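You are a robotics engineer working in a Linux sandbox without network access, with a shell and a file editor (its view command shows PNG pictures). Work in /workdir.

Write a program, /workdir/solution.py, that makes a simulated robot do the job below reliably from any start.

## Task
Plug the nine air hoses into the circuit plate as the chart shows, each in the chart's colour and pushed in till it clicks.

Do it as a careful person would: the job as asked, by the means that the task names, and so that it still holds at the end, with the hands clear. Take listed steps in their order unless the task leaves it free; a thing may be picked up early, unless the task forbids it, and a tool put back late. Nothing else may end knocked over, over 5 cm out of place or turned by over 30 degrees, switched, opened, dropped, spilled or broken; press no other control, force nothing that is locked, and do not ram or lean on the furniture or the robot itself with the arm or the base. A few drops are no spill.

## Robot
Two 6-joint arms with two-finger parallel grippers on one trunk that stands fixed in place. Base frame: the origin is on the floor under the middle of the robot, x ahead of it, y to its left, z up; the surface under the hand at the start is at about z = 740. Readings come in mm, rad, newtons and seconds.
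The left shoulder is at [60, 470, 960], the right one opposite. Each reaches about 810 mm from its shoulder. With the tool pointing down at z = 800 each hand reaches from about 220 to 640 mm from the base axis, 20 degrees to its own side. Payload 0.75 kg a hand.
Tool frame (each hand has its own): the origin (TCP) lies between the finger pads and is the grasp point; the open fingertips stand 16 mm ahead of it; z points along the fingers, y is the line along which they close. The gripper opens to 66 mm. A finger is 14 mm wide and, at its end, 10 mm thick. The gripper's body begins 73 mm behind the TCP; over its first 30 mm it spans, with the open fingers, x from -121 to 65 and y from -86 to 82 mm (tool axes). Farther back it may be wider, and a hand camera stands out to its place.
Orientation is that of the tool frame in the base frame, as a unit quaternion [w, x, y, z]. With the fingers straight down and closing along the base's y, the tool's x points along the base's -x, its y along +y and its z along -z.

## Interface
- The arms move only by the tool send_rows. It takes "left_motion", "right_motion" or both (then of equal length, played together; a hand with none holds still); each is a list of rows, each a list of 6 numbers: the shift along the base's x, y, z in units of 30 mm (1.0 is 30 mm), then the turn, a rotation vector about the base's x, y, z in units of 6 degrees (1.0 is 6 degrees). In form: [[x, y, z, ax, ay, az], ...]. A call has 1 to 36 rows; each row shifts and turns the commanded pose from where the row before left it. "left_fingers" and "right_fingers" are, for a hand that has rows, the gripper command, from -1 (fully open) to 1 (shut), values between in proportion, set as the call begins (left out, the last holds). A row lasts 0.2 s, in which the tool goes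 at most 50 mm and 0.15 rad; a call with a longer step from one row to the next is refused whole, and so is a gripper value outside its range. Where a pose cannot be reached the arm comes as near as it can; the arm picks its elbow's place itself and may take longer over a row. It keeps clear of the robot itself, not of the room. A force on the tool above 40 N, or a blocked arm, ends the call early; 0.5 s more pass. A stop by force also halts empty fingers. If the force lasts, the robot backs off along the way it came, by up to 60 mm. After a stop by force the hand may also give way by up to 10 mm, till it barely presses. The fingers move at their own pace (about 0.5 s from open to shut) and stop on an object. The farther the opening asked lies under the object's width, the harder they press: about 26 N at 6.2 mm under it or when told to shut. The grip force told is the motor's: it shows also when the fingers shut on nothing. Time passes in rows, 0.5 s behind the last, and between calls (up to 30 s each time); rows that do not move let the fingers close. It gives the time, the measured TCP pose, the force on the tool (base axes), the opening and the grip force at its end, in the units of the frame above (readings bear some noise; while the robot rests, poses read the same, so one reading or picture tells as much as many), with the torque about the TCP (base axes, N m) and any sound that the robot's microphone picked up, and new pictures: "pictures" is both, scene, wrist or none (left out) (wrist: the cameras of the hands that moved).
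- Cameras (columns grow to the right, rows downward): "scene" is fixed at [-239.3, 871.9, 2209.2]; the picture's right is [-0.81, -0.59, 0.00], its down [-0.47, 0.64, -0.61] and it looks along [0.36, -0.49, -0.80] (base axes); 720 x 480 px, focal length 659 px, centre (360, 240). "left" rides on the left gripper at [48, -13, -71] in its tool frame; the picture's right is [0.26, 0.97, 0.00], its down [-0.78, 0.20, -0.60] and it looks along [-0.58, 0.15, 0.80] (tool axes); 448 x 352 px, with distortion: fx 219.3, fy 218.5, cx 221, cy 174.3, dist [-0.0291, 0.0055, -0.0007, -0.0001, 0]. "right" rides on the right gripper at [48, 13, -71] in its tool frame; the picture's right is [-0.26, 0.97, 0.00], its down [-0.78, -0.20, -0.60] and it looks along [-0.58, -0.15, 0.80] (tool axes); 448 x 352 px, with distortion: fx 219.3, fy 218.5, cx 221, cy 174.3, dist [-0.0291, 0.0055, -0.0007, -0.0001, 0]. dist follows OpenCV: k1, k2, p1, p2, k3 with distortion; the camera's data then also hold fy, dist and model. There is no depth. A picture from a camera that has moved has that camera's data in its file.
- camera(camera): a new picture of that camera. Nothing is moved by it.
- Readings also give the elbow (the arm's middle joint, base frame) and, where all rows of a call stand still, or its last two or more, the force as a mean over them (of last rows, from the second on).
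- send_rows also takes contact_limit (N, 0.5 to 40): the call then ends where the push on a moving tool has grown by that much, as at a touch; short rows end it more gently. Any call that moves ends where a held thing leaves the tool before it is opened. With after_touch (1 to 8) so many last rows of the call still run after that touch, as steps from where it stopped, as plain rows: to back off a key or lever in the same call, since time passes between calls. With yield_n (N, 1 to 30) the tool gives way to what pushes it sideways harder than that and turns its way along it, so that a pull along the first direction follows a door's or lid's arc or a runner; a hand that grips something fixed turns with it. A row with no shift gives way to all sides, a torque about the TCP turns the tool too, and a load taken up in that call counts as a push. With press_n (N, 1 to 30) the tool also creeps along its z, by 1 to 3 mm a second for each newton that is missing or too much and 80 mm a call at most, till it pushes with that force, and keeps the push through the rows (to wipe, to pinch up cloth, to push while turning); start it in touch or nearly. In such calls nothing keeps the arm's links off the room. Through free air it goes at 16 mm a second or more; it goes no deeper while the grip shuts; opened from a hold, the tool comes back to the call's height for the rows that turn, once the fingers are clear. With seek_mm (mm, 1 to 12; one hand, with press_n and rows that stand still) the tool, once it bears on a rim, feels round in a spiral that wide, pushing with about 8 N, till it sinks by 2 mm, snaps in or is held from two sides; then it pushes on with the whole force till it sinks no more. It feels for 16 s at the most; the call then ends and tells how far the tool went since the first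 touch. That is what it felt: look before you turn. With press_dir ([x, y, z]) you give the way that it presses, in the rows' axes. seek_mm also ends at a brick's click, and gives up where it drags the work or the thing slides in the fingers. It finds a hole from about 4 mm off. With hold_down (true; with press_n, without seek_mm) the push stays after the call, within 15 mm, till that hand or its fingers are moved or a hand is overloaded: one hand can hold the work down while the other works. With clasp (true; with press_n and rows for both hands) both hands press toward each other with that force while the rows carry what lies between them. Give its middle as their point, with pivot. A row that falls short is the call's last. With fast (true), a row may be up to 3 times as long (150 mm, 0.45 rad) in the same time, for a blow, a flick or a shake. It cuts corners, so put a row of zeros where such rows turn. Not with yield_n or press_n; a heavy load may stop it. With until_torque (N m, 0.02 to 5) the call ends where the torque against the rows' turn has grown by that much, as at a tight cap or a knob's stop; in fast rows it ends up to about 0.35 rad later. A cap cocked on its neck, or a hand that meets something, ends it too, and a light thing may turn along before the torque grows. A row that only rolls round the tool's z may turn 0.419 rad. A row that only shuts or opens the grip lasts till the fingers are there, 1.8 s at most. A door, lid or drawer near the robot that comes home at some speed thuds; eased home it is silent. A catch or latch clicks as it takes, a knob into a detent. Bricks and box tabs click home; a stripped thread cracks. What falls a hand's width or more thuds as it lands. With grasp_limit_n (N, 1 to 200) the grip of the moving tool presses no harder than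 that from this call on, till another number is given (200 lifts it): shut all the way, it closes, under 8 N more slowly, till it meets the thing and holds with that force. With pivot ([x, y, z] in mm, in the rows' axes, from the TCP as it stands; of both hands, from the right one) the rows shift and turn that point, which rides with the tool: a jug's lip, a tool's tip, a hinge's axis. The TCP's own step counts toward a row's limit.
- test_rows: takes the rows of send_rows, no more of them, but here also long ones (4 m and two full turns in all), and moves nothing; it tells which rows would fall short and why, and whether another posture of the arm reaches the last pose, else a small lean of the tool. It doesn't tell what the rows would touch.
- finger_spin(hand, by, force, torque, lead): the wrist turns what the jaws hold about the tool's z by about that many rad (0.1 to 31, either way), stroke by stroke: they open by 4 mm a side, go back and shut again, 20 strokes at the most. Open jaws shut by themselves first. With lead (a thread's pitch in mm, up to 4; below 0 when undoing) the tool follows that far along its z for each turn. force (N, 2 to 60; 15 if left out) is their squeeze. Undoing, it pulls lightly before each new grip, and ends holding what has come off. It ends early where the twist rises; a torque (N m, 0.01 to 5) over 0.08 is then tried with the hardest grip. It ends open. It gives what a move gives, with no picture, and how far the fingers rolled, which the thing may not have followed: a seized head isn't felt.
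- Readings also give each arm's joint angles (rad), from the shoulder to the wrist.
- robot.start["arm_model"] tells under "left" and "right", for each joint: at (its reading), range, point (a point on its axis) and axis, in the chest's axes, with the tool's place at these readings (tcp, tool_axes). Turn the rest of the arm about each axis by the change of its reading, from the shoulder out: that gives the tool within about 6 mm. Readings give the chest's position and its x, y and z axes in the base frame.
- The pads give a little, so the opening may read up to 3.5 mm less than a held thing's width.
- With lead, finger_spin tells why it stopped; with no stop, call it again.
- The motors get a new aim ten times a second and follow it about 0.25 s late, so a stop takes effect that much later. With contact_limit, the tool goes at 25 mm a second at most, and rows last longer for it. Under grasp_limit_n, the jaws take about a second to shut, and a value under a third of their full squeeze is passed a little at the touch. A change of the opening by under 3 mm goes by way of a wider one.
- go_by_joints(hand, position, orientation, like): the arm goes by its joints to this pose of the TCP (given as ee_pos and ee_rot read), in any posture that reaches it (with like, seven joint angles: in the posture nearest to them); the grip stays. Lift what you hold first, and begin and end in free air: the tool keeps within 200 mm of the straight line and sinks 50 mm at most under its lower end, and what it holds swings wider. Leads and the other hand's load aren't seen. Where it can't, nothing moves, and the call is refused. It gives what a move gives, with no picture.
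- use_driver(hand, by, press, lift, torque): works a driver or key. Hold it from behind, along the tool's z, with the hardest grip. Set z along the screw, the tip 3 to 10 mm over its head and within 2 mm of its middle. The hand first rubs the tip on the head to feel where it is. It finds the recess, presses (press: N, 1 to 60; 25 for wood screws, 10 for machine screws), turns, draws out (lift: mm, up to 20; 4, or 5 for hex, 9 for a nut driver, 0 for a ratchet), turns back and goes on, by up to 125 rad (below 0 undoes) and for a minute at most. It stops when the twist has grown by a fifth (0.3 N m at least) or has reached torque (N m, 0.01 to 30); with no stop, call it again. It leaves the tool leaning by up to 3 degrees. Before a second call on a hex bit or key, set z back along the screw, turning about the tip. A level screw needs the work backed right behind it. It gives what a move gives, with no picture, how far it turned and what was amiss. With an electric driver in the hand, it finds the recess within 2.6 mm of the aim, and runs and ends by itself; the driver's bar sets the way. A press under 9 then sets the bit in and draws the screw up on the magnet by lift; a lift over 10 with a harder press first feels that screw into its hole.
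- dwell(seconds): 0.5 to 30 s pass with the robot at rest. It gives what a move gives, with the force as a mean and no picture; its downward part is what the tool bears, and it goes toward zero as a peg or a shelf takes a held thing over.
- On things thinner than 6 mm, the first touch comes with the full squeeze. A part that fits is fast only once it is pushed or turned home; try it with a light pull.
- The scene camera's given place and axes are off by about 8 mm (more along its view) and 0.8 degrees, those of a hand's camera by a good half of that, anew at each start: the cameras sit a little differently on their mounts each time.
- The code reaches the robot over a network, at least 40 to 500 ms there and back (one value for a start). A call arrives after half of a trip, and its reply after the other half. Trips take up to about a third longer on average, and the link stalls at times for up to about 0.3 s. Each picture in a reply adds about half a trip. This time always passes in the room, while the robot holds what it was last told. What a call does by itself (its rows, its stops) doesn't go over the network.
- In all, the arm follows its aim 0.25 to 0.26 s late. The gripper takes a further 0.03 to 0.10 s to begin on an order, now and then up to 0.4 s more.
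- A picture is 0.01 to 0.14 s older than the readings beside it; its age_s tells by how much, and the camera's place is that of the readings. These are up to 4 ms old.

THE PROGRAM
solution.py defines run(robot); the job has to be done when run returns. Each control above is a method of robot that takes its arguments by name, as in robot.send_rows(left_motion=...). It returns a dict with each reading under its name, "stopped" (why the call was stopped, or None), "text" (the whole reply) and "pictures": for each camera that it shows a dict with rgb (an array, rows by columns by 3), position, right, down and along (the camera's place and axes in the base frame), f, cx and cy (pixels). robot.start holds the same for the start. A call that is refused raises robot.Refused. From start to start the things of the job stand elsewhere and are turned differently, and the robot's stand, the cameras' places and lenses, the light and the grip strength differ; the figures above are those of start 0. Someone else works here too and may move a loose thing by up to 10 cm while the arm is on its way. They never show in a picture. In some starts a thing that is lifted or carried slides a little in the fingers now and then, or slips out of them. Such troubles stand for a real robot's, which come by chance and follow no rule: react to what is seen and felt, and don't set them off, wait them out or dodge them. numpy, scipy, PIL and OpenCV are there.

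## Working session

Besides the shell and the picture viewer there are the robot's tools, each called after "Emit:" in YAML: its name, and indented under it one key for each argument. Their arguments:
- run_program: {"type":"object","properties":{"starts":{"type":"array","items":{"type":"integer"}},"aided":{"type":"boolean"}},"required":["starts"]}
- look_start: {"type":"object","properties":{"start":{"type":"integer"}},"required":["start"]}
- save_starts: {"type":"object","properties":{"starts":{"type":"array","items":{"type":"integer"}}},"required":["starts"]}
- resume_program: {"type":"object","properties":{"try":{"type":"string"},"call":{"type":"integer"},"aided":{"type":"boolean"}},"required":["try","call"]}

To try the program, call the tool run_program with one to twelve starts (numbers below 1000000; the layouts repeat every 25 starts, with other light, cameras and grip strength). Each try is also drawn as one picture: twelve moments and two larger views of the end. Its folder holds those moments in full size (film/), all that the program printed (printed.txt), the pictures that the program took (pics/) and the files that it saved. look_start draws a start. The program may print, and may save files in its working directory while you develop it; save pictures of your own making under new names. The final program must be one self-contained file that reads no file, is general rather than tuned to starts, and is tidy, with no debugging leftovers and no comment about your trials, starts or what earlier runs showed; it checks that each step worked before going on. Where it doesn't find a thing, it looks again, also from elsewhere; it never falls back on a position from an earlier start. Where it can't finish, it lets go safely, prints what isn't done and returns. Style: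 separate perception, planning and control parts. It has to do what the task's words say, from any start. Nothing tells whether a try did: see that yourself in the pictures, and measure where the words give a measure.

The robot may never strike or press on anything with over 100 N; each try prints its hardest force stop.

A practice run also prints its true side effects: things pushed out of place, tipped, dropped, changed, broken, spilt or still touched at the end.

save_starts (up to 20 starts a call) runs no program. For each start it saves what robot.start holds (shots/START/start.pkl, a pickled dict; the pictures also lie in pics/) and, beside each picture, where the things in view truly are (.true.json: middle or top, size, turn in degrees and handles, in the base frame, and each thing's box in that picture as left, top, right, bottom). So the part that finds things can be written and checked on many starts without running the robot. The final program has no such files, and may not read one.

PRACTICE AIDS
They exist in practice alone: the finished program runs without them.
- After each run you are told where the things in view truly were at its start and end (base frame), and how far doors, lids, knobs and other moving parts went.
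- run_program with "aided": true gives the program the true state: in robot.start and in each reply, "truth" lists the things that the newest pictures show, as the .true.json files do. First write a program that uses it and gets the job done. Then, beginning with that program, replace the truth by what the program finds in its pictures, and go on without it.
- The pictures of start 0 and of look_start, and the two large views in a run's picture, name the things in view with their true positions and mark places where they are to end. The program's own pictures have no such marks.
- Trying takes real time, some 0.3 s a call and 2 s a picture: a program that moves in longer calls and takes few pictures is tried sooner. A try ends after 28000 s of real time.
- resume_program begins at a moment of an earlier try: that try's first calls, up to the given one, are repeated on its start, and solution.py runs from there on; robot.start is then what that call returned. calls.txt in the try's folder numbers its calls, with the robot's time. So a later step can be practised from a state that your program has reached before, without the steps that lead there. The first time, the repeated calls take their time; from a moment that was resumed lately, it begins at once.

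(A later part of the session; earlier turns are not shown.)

View /workdir/v/sc0.png

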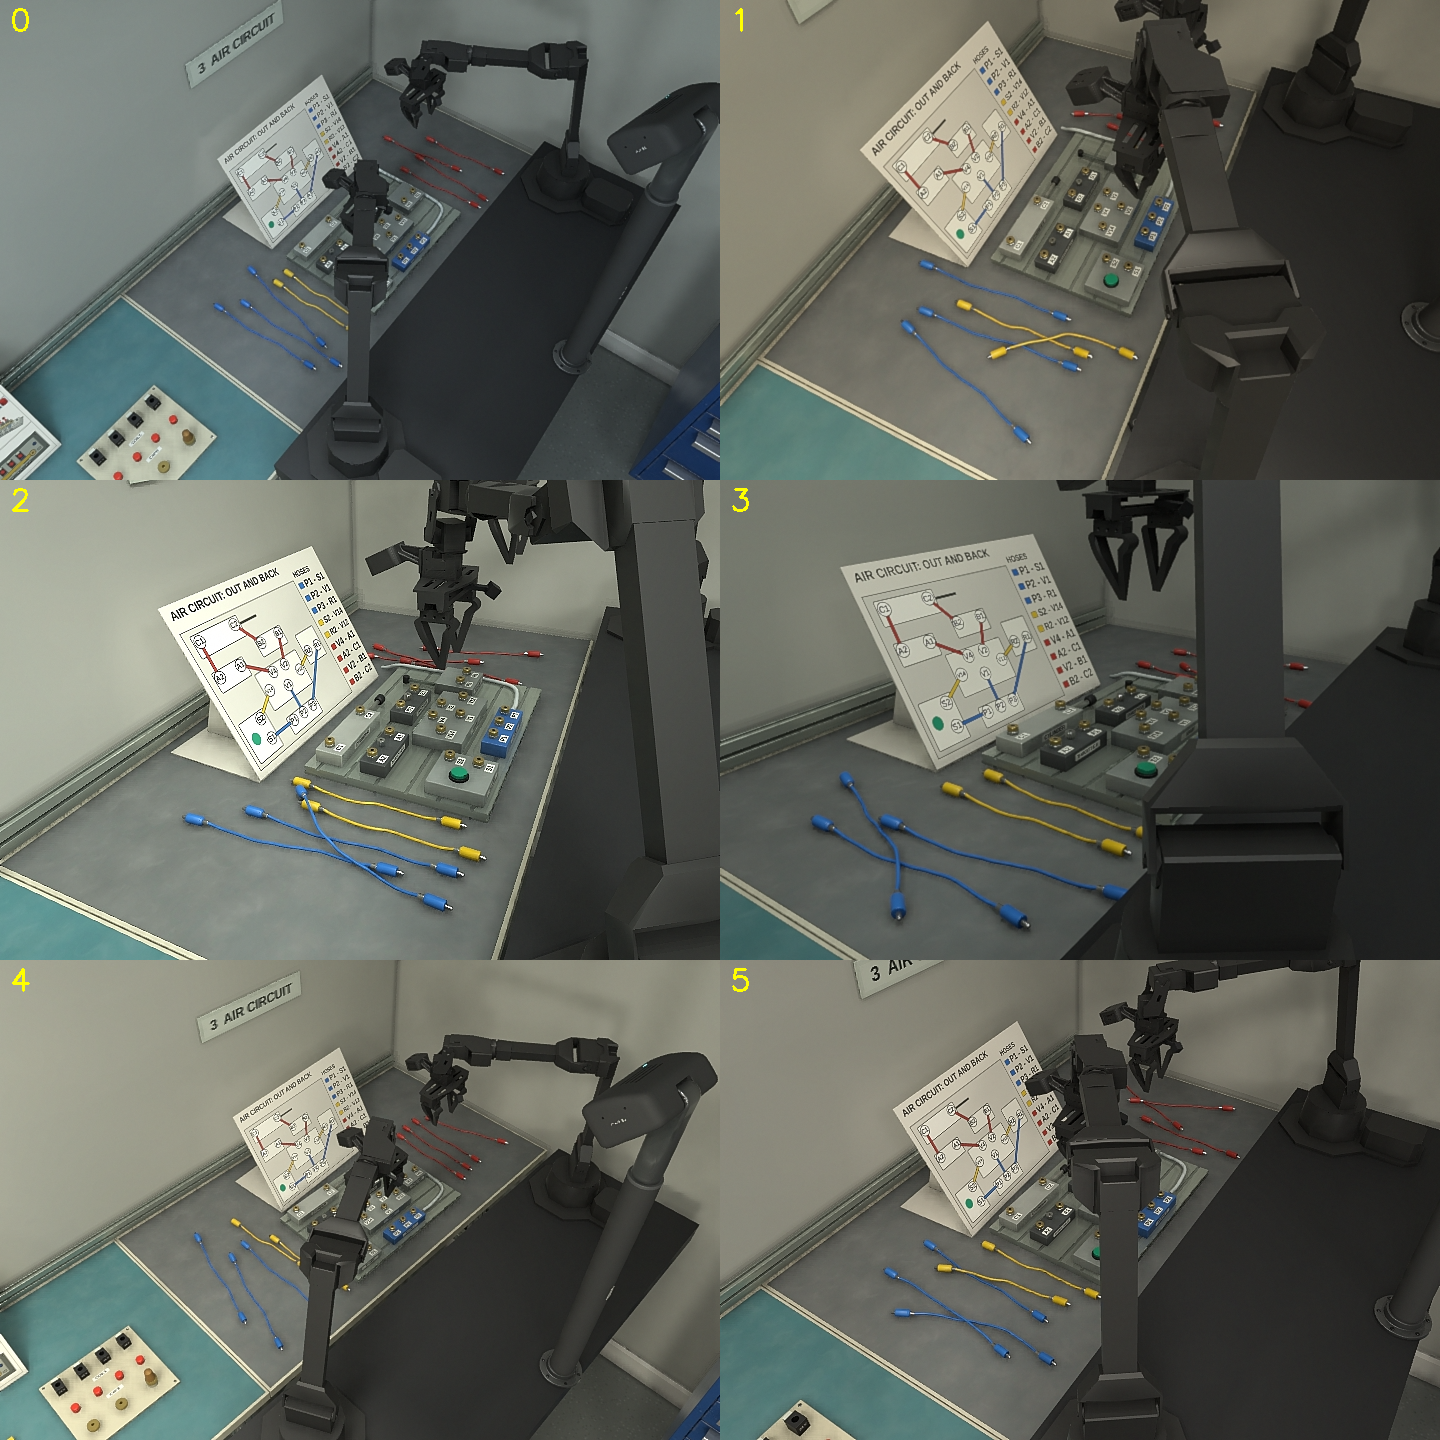

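View /workdir/v/sc6.png

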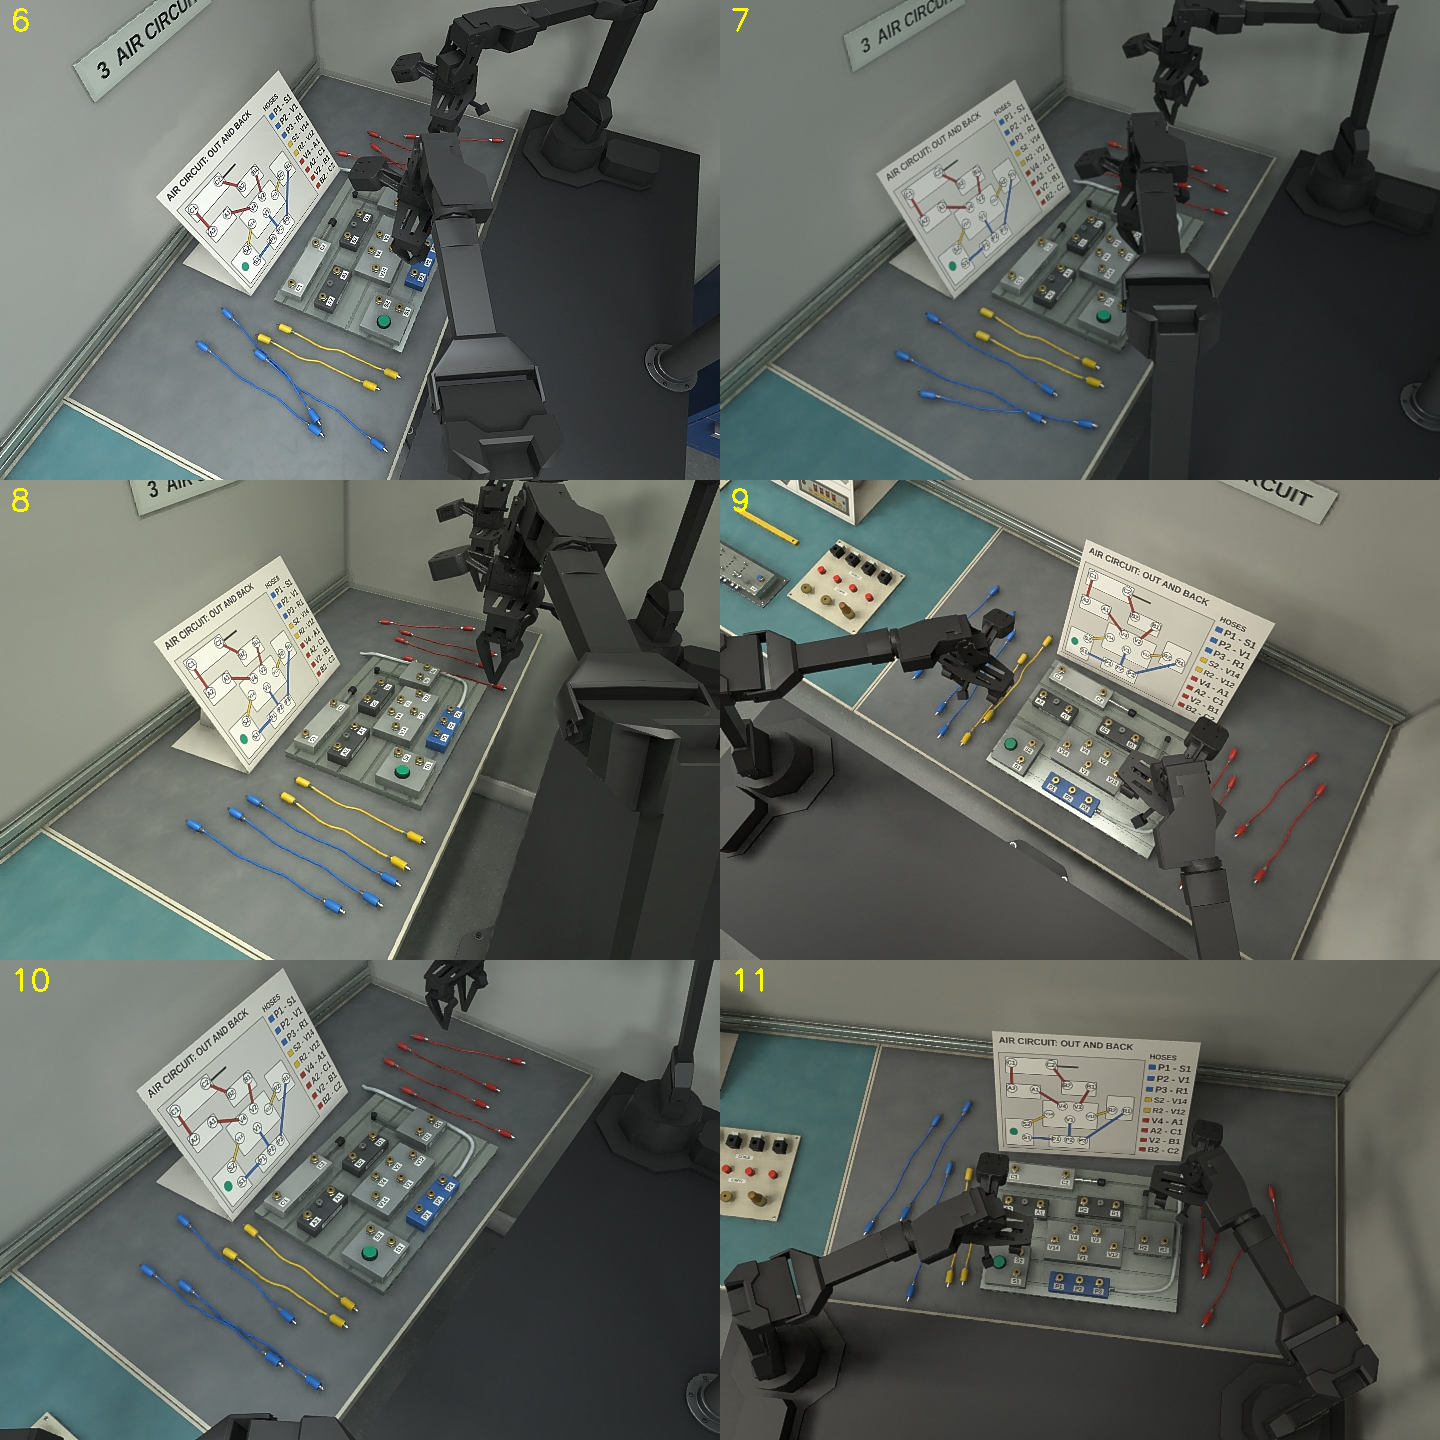

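View /workdir/v/sc12.png

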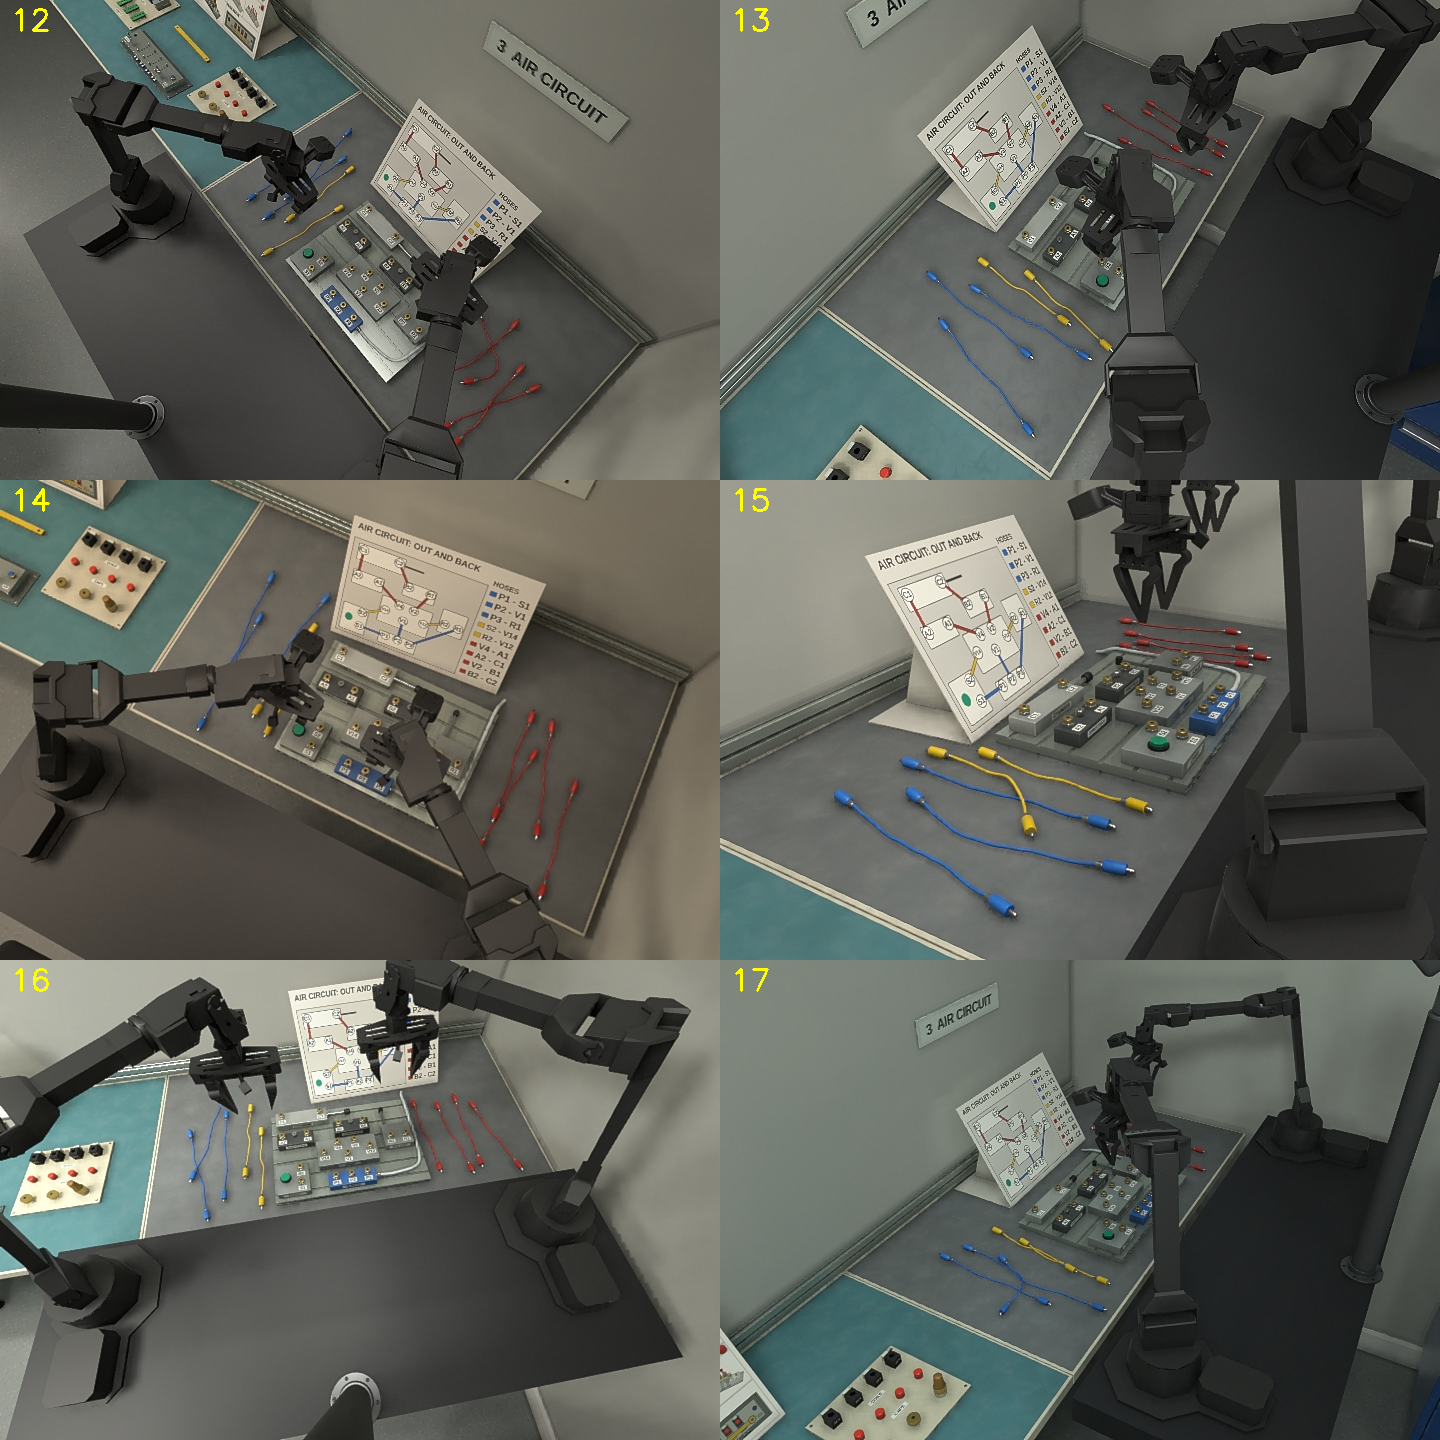

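View /workdir/v/sc18.png

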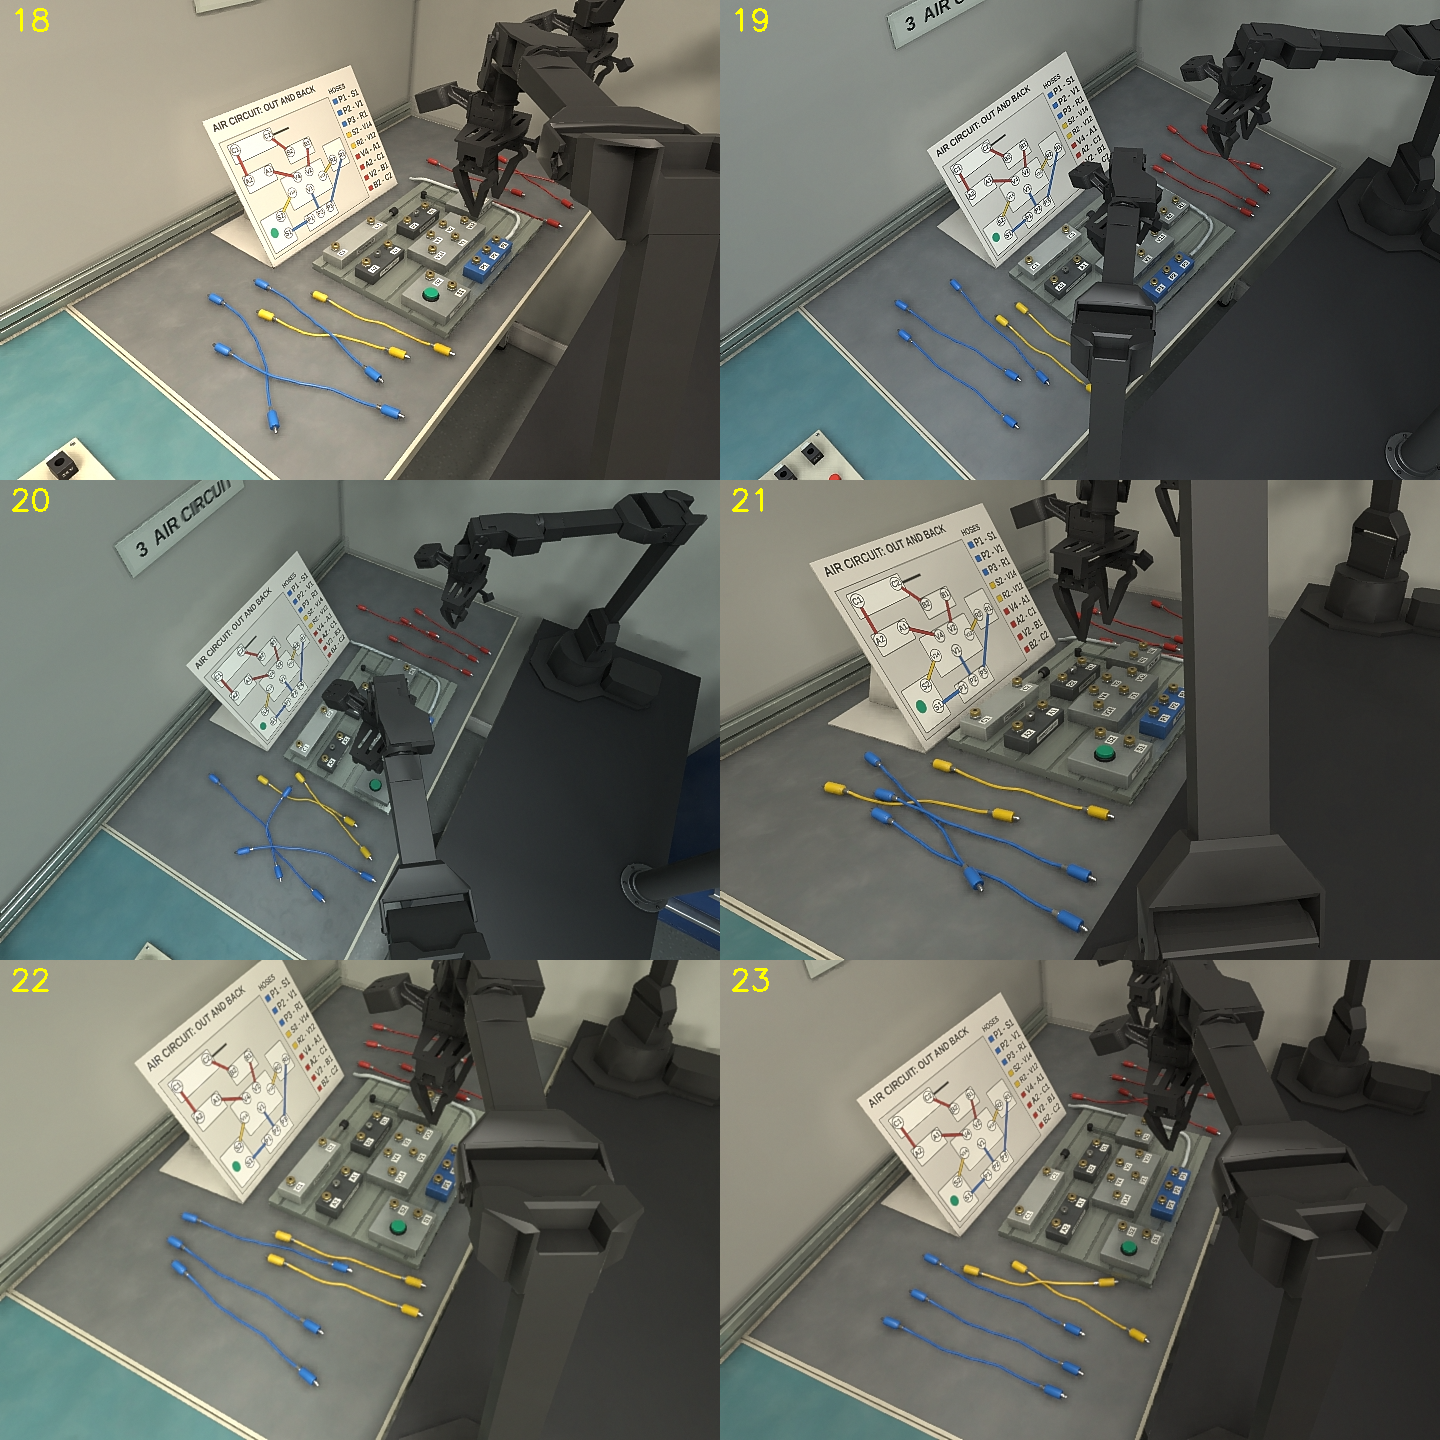

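```bash
cd /workdir; python3 -c "
import json,glob,collections
c=collections.Counter()
for f in glob.glob('shots/*/pics/*.true.json'):
    for t in json.load(open(f))['things']: c[t['name']]+=1
print(c)
for s in range(25):
    th=json.load(open(f'shots/{s}/pics/000_scene.true.json'))['things']
    print(s,len(th),' '.join('(%d,%d,%d|%d)'%(*t['centre'],t['yaw']) for t in th if t['name']=='hose plug'))
"
python3 -c "
import pickle,cv2,numpy as np
ims=[]
for s in (1,4,8,11,14,22):
    d=pickle.load(open(f'shots/{s}/start.pkl','rb'))
    ims.append(np.hstack([d['pictures'][c]['rgb'][::-1,::-1,::-1] for c in ('left','right')]))
cv2.imwrite('v/w.png',np.hstack([np.vstack(ims[:3]),np.vstack(ims[3:])]))
"
```

```text
Counter({'hose plug': 750, 'air hose': 450})
0 16 (298,351,747|-87) (588,365,747|-87) (252,307,747|-88) (542,316,747|-88) (315,284,747|-101) (600,228,747|-101) (275,211,747|-89) (515,217,747|-89) (274,176,747|-90) (515,175,747|-90)
1 16 (339,410,747|-106) (618,329,747|-106) (375,193,747|-88) (665,201,747|-88) (316,273,747|-87) (607,289,747|-87) (309,242,747|-89) (549,248,747|-89) (235,210,747|-92) (443,304,748|-42)
2 16 (347,286,747|-86) (637,310,747|-85) (275,311,747|-94) (528,194,750|-135) (278,256,747|-89) (568,260,747|-89) (259,216,747|-90) (500,215,747|-90) (300,167,747|-88) (540,171,747|-90)
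3 16 (303,374,747|-98) (592,373,747|-90) (405,425,747|-128) (658,288,747|-113) (239,290,747|-81) (527,326,747|-87) (284,223,747|-89) (524,228,747|-89) (265,179,747|-92) (505,170,747|-92)
4 16 (434,361,747|-105) (714,285,747|-105) (316,347,747|-107) (595,263,747|-107) (313,216,747|-91) (604,212,747|-91) (446,152,747|-83) (685,179,747|-83) (324,124,747|-85) (564,144,747|-85)
5 16 (348,363,747|-85) (637,337,747|92) (274,334,747|-93) (550,396,747|-62) (338,267,747|-95) (627,239,747|-96) (326,216,747|-81) (559,271,748|-66) (286,169,747|-88) (527,176,747|-88)
6 16 (351,343,747|-101) (637,291,747|-100) (364,321,747|-116) (631,207,747|-108) (234,319,747|-102) (518,259,747|-102) (289,225,747|-90) (529,225,747|-90) (260,186,747|-90) (500,187,747|-90)
7 16 (370,287,747|-91) (660,301,747|-88) (288,255,747|-72) (564,344,747|-72) (382,228,747|-96) (671,199,747|-96) (317,173,747|-87) (557,187,747|-87) (344,140,747|-91) (584,135,747|-91)
8 16 (402,328,747|-93) (692,313,747|-93) (356,290,747|-96) (645,258,747|-96) (346,246,747|-96) (635,218,747|-96) (344,212,747|-97) (583,184,747|-97) (340,153,747|-94) (580,137,747|-94)
9 16 (402,411,747|-95) (692,387,747|-95) (357,308,747|-90) (648,305,747|-91) (313,269,747|-89) (604,274,747|-89) (325,212,747|-90) (565,214,747|-90) (398,199,747|-93) (638,187,747|-93)
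10 16 (384,294,747|-89) (674,297,747|-89) (307,286,747|-91) (597,281,747|-91) (415,221,747|-98) (702,181,747|-98) (340,178,747|-88) (580,184,747|-88) (344,141,747|-94) (584,123,747|-94)
11 16 (404,337,747|-108) (680,246,747|-108) (362,409,747|-109) (636,312,747|-109) (232,288,747|-96) (521,259,747|-96) (273,211,747|-90) (513,211,747|-90) (281,180,747|-90) (521,180,747|-90)
12 16 (297,372,747|-85) (587,398,747|-85) (388,306,747|-81) (670,376,747|-75) (300,290,747|-87) (590,305,747|-87) (345,242,747|-86) (584,260,747|-86) (233,194,747|-94) (473,176,747|-94)
13 16 (327,393,747|-105) (608,320,747|-105) (419,272,747|-95) (708,246,747|-95) (312,210,747|-89) (603,215,747|-89) (391,168,747|-94) (631,151,747|-94) (283,165,747|-101) (519,119,747|-101)
14 16 (397,333,747|-85) (686,360,747|-85) (285,318,747|-87) (575,331,747|-87) (407,254,747|-98) (694,213,747|-99) (370,221,747|-92) (609,203,747|-97) (341,175,747|-88) (581,183,747|-88)
15 16 (345,426,747|-102) (629,363,747|-103) (271,320,747|-79) (555,315,747|-109) (323,254,747|-90) (614,256,747|-90) (394,300,747|-137) (603,214,747|-86) (298,199,747|-94) (538,182,747|-95)
16 16 (392,368,747|-109) (672,293,747|-106) (260,323,747|-77) (543,387,747|-77) (312,280,747|-90) (603,281,747|-90) (374,222,747|-94) (614,205,747|-94) (273,179,747|-91) (513,173,747|-91)
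17 16 (401,346,747|-93) (691,333,747|-93) (463,409,747|-176) (663,277,747|-90) (283,303,747|-90) (565,270,747|-116) (402,220,748|-101) (640,186,747|-97) (316,220,747|-95) (554,190,747|-104)
18 16 (468,430,747|-124) (726,317,747|-85) (345,316,747|-76) (625,388,747|-83) (405,278,747|-97) (692,238,747|-87) (399,219,747|-78) (627,290,747|-79) (346,168,747|-83) (585,196,747|-83)
19 16 (361,370,747|-87) (651,385,747|-87) (426,302,747|-82) (714,344,747|-82) (379,267,747|-96) (668,235,747|-96) (289,222,747|-88) (529,230,747|-88) (280,182,747|-90) (521,182,747|-90)
20 16 (456,324,747|-129) (720,222,747|-99) (355,321,747|-101) (544,163,750|179) (282,237,747|-87) (550,325,748|-49) (376,149,747|-94) (613,165,747|-94) (310,193,747|-111) (537,115,747|-108)
21 16 (357,343,747|-117) (622,225,747|-107) (233,344,747|-96) (522,312,747|-96) (256,281,747|-91) (547,279,748|-90) (387,238,747|-80) (616,299,747|-81) (283,177,747|-87) (523,190,747|-87)
22 16 (322,384,747|-101) (607,326,747|-102) (357,314,747|-95) (646,289,747|-95) (371,198,747|-83) (659,234,747|-83) (234,217,747|-85) (473,237,747|-85) (250,167,747|-84) (489,190,747|-84)
23 16 (329,373,747|-90) (619,374,747|-90) (320,329,747|-93) (610,312,747|-93) (345,267,747|-95) (634,240,747|-96) (329,161,747|-62) (556,232,747|-86) (245,236,747|-101) (482,192,747|-100)
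24 16 (430,294,747|-113) (712,288,747|-93) (329,344,747|-103) (603,251,747|-116) (578,371,747|163) (689,176,748|-89) (332,207,747|-92) (573,205,747|-90) (308,112,747|-84) (548,136,747|-84)
```

View /workdir/v/w.png

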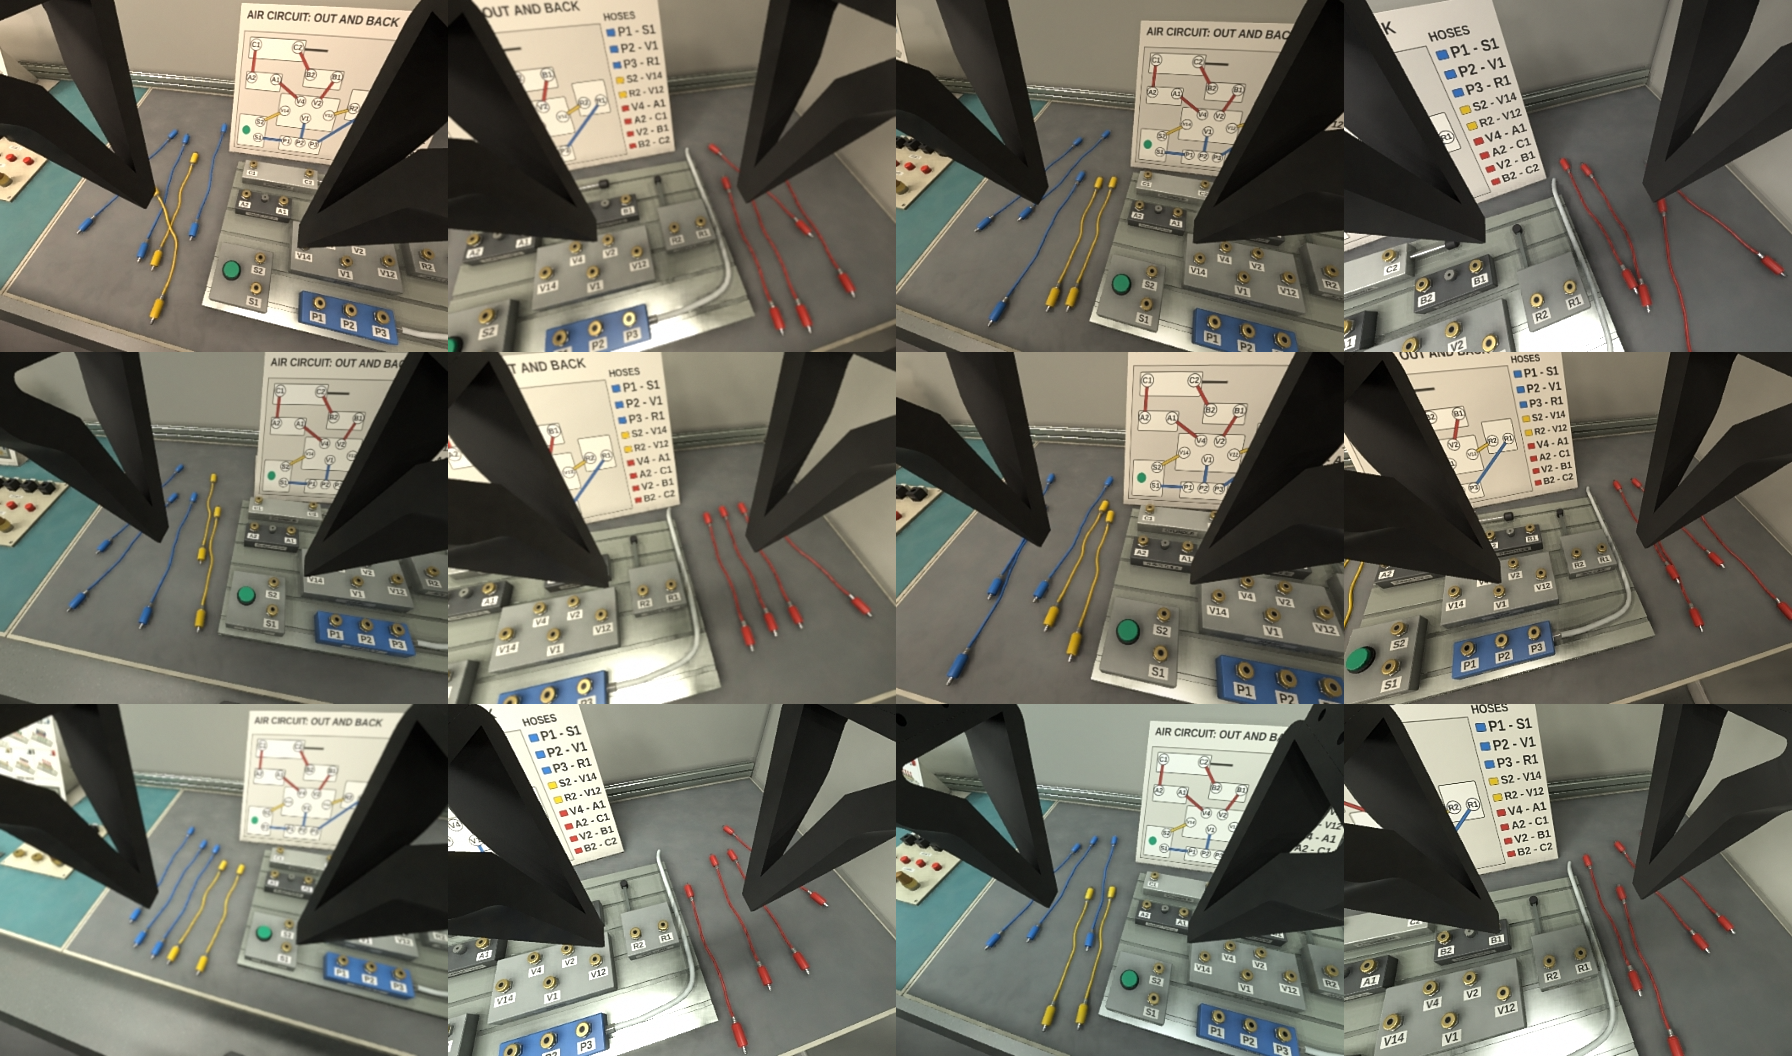

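```bash
cd /workdir; mkdir -p dev; cat > dev/base.py <<'EOF'
import numpy as np, cv2, pickle, time, os
from scipy.spatial.transform import Rotation as Rot
np.set_printoptions(precision=2, suppress=True, linewidth=200)
DOWN=np.array([[-1.,0,0],[0,1,0],[0,0,-1]])
def q2R(q): return Rot.from_quat([q[1],q[2],q[3],q[0]]).as_matrix()
def R2q(R):
    q=Rot.from_matrix(R).as_quat(); return [float(q[3]),float(q[0]),float(q[1]),float(q[2])]
def rv(v): return Rot.from_rotvec(v).as_matrix()
def lg(R): return Rot.from_matrix(R).as_rotvec()
def Rz(d): return rv([0,0,np.radians(d)])
def Ry(d): return rv([0,np.radians(d),0])
def Rx(d): return rv([np.radians(d),0,0])
class Bot:
    def __init__(s,robot):
        s.r=robot; s.last=dict(robot.start); s.log=[robot.start]
        s.cmd={h:s.pose(h) for h in('left','right')}
    def pose(s,h): return np.array(s.last[h+'_ee_pos'],float), q2R(s.last[h+'_ee_rot'])
    def rec(s,o,tag=''):
        s.last.update(o); o=dict(o); o['tag']=tag; o['cmd']=dict(s.cmd); s.log.append(o); return o
    def save(s): pickle.dump(s.log,open('log.pkl','wb'))
    def rows(s,h,p,R,step=25,astep=0.1,n=None):
        p0,R0=s.cmd[h]; d=np.array(p,float)-p0; w=lg(R@R0.T)
        n=n or int(max(1,np.ceil(np.linalg.norm(d)/step),np.ceil(np.linalg.norm(w)/astep)))
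        return [list(d/n/30)+list(np.degrees(w)/n/6) for _ in range(n)]
    def move(s,h,p,R=None,fing=None,pics='none',step=25,astep=0.1,hold=1,tag='',**kw):
        if R is None: R=s.cmd[h][1]
        rows=s.rows(h,p,R,step,astep)+[[0]*6]*hold
        while rows:
            a={h+'_motion':rows[:36]}; rows=rows[36:]
            if fing is not None: a[h+'_fingers']=fing
            o=s.r.send_rows(pictures=pics if not rows else 'none',**a,**kw)
            s.cmd[h]=(np.array(p,float),R)
            o=s.rec(o,tag)
            if o['stopped']: s.cmd[h]=s.pose(h); break
        pp,RR=s.pose(h)
        print(len(s.log)-1,tag,h,'t',o['t'],'p',pp,'err',pp-p,'rerr',np.degrees(lg(RR@R.T)),'F',o[h+'_ft_force'],'w',o[h+'_width'],o['stopped'] or '')
        return o
    def cam(s,c,tag=''):
        return s.rec(s.r.camera(camera=c),tag)
EOF
cat > dev/e1.py <<'EOF'
def run(robot):
    b=Bot(robot)
    print(os.getcwd(), dir(robot))
    print(robot.start.get('truth'))
    t=time.time()
    b.move('right',[380,-350,1000],DOWN,pics='none')
    o=b.move('left',[400,0,960],Ry(30)@DOWN,pics='both',fing=1)
    print(o['text']); print(o.keys())
    for p in ([440,60,900],[440,-40,900],[360,-40,900],[360,60,900],[360,60,840],[400,0,840]):
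        b.move('left',p,Ry(30)@DOWN,pics='wrist',fing=-1)
    b.move('left',[400,0,900],DOWN,pics='wrist',fing=-1)
    b.move('left',[400,250,900],Ry(30)@DOWN,pics='wrist',fing=-1)
    b.move('left',[290,190,800],Ry(30)@DOWN,pics='both',fing=-1)
    for i in range(3):
        b.move('left',[290,190,800],Ry(30)@DOWN,pics='none',fing=-1)
    for i in range(6):
        b.move('left',[290+i+1,190,800],Ry(30)@DOWN,pics='none',fing=-1)
    for i in range(6):
        b.move('left',[296-i-1,190,800],Ry(30)@DOWN,pics='none',fing=-1)
    o=b.cam('left'); print(o.keys(), o['text'])
    b.move('left',[400,100,950],DOWN,pics='both',fing=0)
    b.move('right',[400,-130,950],Rx(45)@Rz(90)@DOWN,pics='both',fing=0)
    print(time.time()-t)
    b.save()
EOF
cat dev/base.py dev/e1.py > solution.py
```

```text
(no output)
```

Emit:
run_program:
  starts: [0]
  aided: true

```text
start 0: the program ran to its end; ended at 42 s after 29 calls; force stops 0; side effects: none; picture: runs/003_start0/film.png
truly, at the start (base frame, mm): air hose middle [443.0, 358.0, 743.0]; hose plug middle [298.0, 351.0, 747.0], turned -87.0 degrees; hose plug middle [588.0, 365.0, 747.0], turned -87.0 degrees; air hose middle [397.0, 312.0, 743.0]; hose plug middle [252.0, 307.0, 747.0], turned -88.0 degrees; hose plug middle [542.0, 316.0, 747.0], turned -88.0 degrees; air hose middle [457.0, 256.0, 743.0]; hose plug middle [315.0, 284.0, 747.0], turned -101.0 degrees; hose plug middle [600.0, 228.0, 747.0], turned -101.0 degrees; air hose middle [395.0, 214.0, 743.0]; hose plug middle [275.0, 211.0, 747.0], turned -89.0 degrees; hose plug middle [515.0, 217.0, 747.0], turned -89.0 degrees; air hose middle [395.0, 175.0, 743.0]; hose plug middle [274.0, 176.0, 747.0], turned -90.0 degrees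; hose plug middle [515.0, 175.0, 747.0], turned -90.0 degrees; air hose middle [363.0, -332.0, 743.0]
truly, at the end (base frame, mm): air hose middle [443.0, 358.0, 743.0]; hose plug middle [298.0, 351.0, 747.0], turned -87.0 degrees; hose plug middle [588.0, 365.0, 747.0], turned -87.0 degrees; air hose middle [397.0, 312.0, 743.0]; hose plug middle [252.0, 307.0, 747.0], turned -88.0 degrees; hose plug middle [542.0, 316.0, 747.0], turned -88.0 degrees; air hose middle [457.0, 256.0, 743.0]; hose plug middle [315.0, 284.0, 747.0], turned -101.0 degrees; hose plug middle [600.0, 228.0, 747.0], turned -101.0 degrees; air hose middle [395.0, 214.0, 743.0]; hose plug middle [275.0, 211.0, 747.0], turned -89.0 degrees; hose plug middle [515.0, 217.0, 747.0], turned -89.0 degrees; air hose middle [395.0, 175.0, 743.0]; hose plug middle [515.0, 175.0, 747.0], turned -90.0 degrees; air hose middle [363.0, -332.0, 743.0]; hose plug middle [243.0, -336.0, 747.0], turned -88.0 degrees
  6.1] rerr [  0.03 -14.26   0.11] F [-6.2, 7.1, -0.4] w 65.7 
9  left t 14.2 p [372.3  84.5 894.2] err [-27.7  84.5  -5.8] rerr [  1.03 -13.21  -0.46] F [5.7, -8.7, -1.5] w 65.7 
10  left t 17.1 p [373.2 331.2 903.1] err [-26.8  81.2   3.1] rerr [  0.17 -14.02   0.19] F [6.3, -2.4, -2.9] w 65.7 
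11  left t 19.3 p [263.8 272.4 810.5] err [-26.2  82.4  10.5] rerr [ -0.33 -14.94   0.09] F [1.8, -0.9, 3.2] w 65.7 
12  left t 20.4 p [263.4 272.6 809.9] err [-26.6  82.6   9.9] rerr [ -0.33 -14.94   0.09] F [1.2, -0.5, 2.2] w 65.7 
13  left t 21.4 p [263.2 272.7 809.8] err [-26.8  82.7   9.8] rerr [ -0.33 -14.83   0.09] F [1.6, 0.6, 2.9] w 65.7 
14  left t 22.3 p [263.1 272.8 809.7] err [-26.9  82.8   9.7] rerr [ -0.25 -14.83  -0.05] F [1.4, -1.4, 2.8] w 65.7 
15  left t 23.3 p [262.7 273.1 809.2] err [-28.3  83.1   9.2] rerr [ -0.25 -14.71  -0.05] F [-0.6, 0.6, 2.1] w 65.7 
16  left t 24.3 p [262.7 273.1 809. ] err [-29.3  83.1   9. ] rerr [ -0.25 -14.71  -0.05] F [-1.3, 1.6, 1.0] w 65.7 
17  left t 25.3 p [262.8 273.3 808.7] err [-30.2  83.3   8.7] rerr [ -0.22 -14.71   0.06] F [-3.7, 1.6, 1.1] w 65.7 
18  left t 26.3 p [263.5 273.9 808.1] err [-30.5  83.9   8.1] rerr [ -0.19 -14.6    0.17] F [-3.7, 3.5, 0.5] w 65.7 
19  left t 27.3 p [264.6 273.4 808.4] err [-30.4  83.4   8.4] rerr [ -0.19 -14.6    0.17] F [-4.8, 2.8, 0.0] w 65.7 
20  left t 28.3 p [265.4 274.  808.4] err [-30.6  84.    8.4] rerr [ -0.19 -14.49   0.17] F [-3.6, 1.9, 0.6] w 65.7 
21  left t 29.3 p [265.5 273.9 808.5] err [-29.5  83.9   8.5] rerr [ -0.19 -14.49   0.17] F [-3.1, 2.2, 0.0] w 65.7 
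22  left t 30.3 p [265.6 273.9 808.5] err [-28.4  83.9   8.5] rerr [ -0.19 -14.49   0.17] F [-1.0, 1.4, 0.8] w 65.7 
23  left t 31.3 p [265.6 273.9 808.5] err [-27.4  83.9   8.5] rerr [ -0.19 -14.49   0.17] F [-0.5, 0.3, 1.3] w 65.7 
24  left t 32.2 p [265.7 273.9 808.4] err [-26.3  83.9   8.4] rerr [ -0.19 -14.49   0.17] F [1.5, -0.8, 1.9] w 65.7 
25  left t 33.2 p [264.6 274.  808. ] err [-26.4  84.    8. ] rerr [ -0.19 -14.49   0.17] F [2.4, -2.0, 0.5] w 65.7 
26  left t 34.2 p [264.3 273.8 807.9] err [-25.7  83.8   7.9] rerr [ -0.11 -14.49   0.03] F [3.3, -1.4, -0.1] w 65.7 
dict_keys(['stopped', 'text', 'taken', 'truth', 'pictures', 'tag', 'cmd']) taken
28  left t 37.0 p [370.1 184.  953.6] err [-29.9  84.    3.6] rerr [  0.23 -13.89  -0.11] F [-2.8, 3.0, -3.3] w 32.6 
29  right t 41.4 p [ 397.6 -132.7  948. ] err [-2.4 -2.7 -2. ] rerr [0.08 1.17 0.13] F [-6.0, -2.5, 0.1] w 32.8 
56.01990556716919
```

```bash
cd /workdir; ls runs/003_start0 runs/003_start0/*/; head -c 5000 runs/003_start0/printed.txt | cut -c1-700; cat runs/003_start0/calls.txt | head -8
```

```text
runs/003_start0:
calls.txt
film
film.png
log.pkl
pics
printed.txt
solution.py

runs/003_start0/film/:
00_0s.png
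01_3s.png
02_9s.png
03_9s.png
04_17s.png
05_19s.png
06_24s.png
07_30s.png
08_37s.png
09_37s.png
10_41s.png
11_42s.png

runs/003_start0/pics/:
000_left.json
000_left.png
000_right.json
000_right.png
000_scene.json
000_scene.png
002_left.json
002_left.png
002_scene.json
002_scene.png
003_left.json
003_left.png
004_left.json
004_left.png
005_left.json
005_left.png
006_left.json
006_left.png
008_left.json
008_left.png
009_left.json
009_left.png
010_left.json
010_left.png
011_left.json
011_left.png
013_left.json
013_left.png
013_scene.json
013_scene.png
031_left.json
031_left.png
032_left.json
032_left.png
032_scene.json
032_scene.png
033_right.json
033_right.png
033_scene.json
033_scene.png
/workdir/runs/003_start0 ['Refused', '__class__', '__delattr__', '__dict__', '__dir__', '__doc__', '__eq__', '__firstlineno__', '__format__', '__ge__', '__getattr__', '__getattribute__', '__getstate__', '__gt__', '__hash__', '__init__', '__init_subclass__', '__le__', '__lt__', '__module__', '__ne__', '__new__', '__reduce__', '__reduce_ex__', '__repr__', '__setattr__', '__sizeof__', '__static_attributes__', '__str__', '__subclasshook__', '__weakref__', '_answer', '_n', 'start']
[{'name': 'air hose', 'centre': [443.0, 358.0, 743.0], 'corners': [[319.0, 352.0, 747.0], [568.0, 364.0, 747.0], [568.0, 364.0, 747.0], [319.0, 352.0, 747.0]], 'top_z': 747.0}, {'name': 'hose plug', 'centre': [298.0, 351.0, 747.0], 'size': [14.0, 14.0, 45.0], 'yaw': -87.0, 'tilt': 90, 'foot_top_z': [740.0, 754.0]}, {'name': 'hose plug', 'centre': [588.0, 365.0, 747.0], 'size': [14.0, 14.0, 45.0], 'yaw': -87.0, 'tilt': 90, 'foot_top_z': [740.0, 754.0]}, {'name': 'air hose', 'centre': [397.0, 312.0, 743.0], 'corners': [[272.0, 308.0, 747.0], [522.0, 315.0, 747.0], [522.0, 315.0, 747.0], [272.0, 308.0, 747.0]], 'top_z':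 747.0}, {'name': 'hose plug', 'centre': [252.0, 307.0, 747.0], 'size': [14.
1  right t 1.6 p [ 379.9 -348.4  998.6] err [-0.1  1.6 -1.4] rerr [-0.11  0.34  0.  ] F [7.5, 3.2, 1.8] w 66.2 
2  left t 3.0 p [373.8  30.8 964.7] err [-26.2  30.8   4.7] rerr [  0.06 -14.26   0.22] F [-2.9, 2.8, 0.0] w 0.0 
t: 3.0
left_ee_pos: [373.8, 30.8, 964.7]
left_ee_rot: [-0.137, -0.002, 0.991, 0.0]
left_ft_force: [-2.9, 2.8, 0.0]
left_moment: [-0.09, -0.14, 0.04]
left_width: 0.0
left_grip_force: 20.9
left_joint angles: [0.874, 1.023, 0.0, 0.237, 0.236, 2.047, 0.967]
left_elbow: [246.9, 249.4, 1065.5]
left hand out of reach, approached as far as the arm can: row 4 (row 4: the arm is stretched; short by 13.0 mm and 0.07 rad)
right_ee_pos: [379.8, -348.6, 998.6]
right_ee_rot: [-0.004, 0.0, 1.0, -0.001]
right_ft_force: [7.3, 2.6, 1.3]
right_moment: [-0.06, 0.09, -0.03]
right_width: 66.2
right_grip_force: 0.0
right_joint angles: [0.361, -0.031, 0.0, 1.815, 0.002, 1.365, 0.361]
right_elbow: [107.9, -451.6, 1261.4]
left joints allow a turn about the tool's z of: [4.014, -2.094]
chest position: [-0.2, 0.1, 959.8]
chest axes: [[1.0, 0.0, 0.0], [0.0, 1.0, 0.0], [0.0, 0.0, 1.0]]
dict_keys(['stopped', 'text', 't', 'left_ee_pos', 'left_ee_rot', 'left_ft_force', 'left_moment', 'left_width', 'left_grip_force', 'left_joint angles', 'left_elbow', 'left hand out of reach, approached as far as the arm can', 'right_ee_pos', 'right_ee_rot', 'right_ft_force', 'right_moment', 'right_width', 'right_grip_force', 'right_joint angles', 'right_elbow', "left joints allow a turn about the tool's z of", 'chest position', 'chest axes', 'truth', 'pictures', 'tag', 'cmd'])
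3  left t 4.7 p [412.5  92.5 892.3] err [-27.5  32.5  -7.7] rerr [  1.15 -13.32   0.29] F [11.5, -10.4, -0.2] w 65.7 
4  left t 6.0 p [412.7  42.  902.7] err [-27.3  82.    2.7] rerr [  0.14 -14.6    0.08] F [0.9, -2.0, 0.7] w 65.7 
5  left t 7.7 p [331.5  45.7 892.4] err [-28.5  85.7  -7.6] rerr [  1.47 -13.45  -0.28] F [5.5, -7.4, -0.9] w 65.7 
6  left t 9.3 p [331.8 142.4 899.7] err [-28.2  82.4  -0.3] rerr [  0.72 -13.56   0.04] F [6.6, -6.5, -1.2] w 65.7 
7  left t 10.7
1 1.6 s send_rows
2 3.0 s send_rows
3 4.7 s send_rows
4 6.0 s send_rows
5 7.7 s send_rows
6 9.3 s send_rows
7 10.7 s send_rows
8 12.2 s send_rows
```

View /workdir/runs/003_start0/film.png

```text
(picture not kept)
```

```bash
cd /workdir; cat > dev/mont.py <<'EOF'
import sys,cv2,numpy as np
def mont(files,out,cols=3,scale=1.0,rot=False,labels=None,crop=None):
    ims=[]
    for i,f in enumerate(files):
        im=cv2.imread(f) if isinstance(f,str) else f
        if crop: im=im[crop[1]:crop[3],crop[0]:crop[2]]
        if rot: im=im[::-1,::-1]
        im=cv2.resize(np.ascontiguousarray(im),None,fx=scale,fy=scale,interpolation=cv2.INTER_CUBIC if scale>1 else cv2.INTER_AREA)
        cv2.putText(im,labels[i] if labels else (f.split('/')[-1][:-4] if isinstance(f,str) else str(i)),(4,16),0,.5,(0,255,255),1)
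        ims.append(im)
    h=max(i.shape[0] for i in ims); w=max(i.shape[1] for i in ims)
    rows=(len(ims)+cols-1)//cols
    M=np.zeros((rows*h,cols*w,3),np.uint8)
    for i,im in enumerate(ims): M[i//cols*h:i//cols*h+im.shape[0],i%cols*w:i%cols*w+im.shape[1]]=im
    cv2.imwrite(out,M)
if __name__=='__main__':
    mont(sys.argv[4:],'/workdir/v/m.png',int(sys.argv[1]),float(sys.argv[2]),sys.argv[3]=='r')
EOF
python3 dev/mont.py 2 2 r runs/003_start0/pics/{004,005,009,013}_left.png
```

```text
(no output)
```

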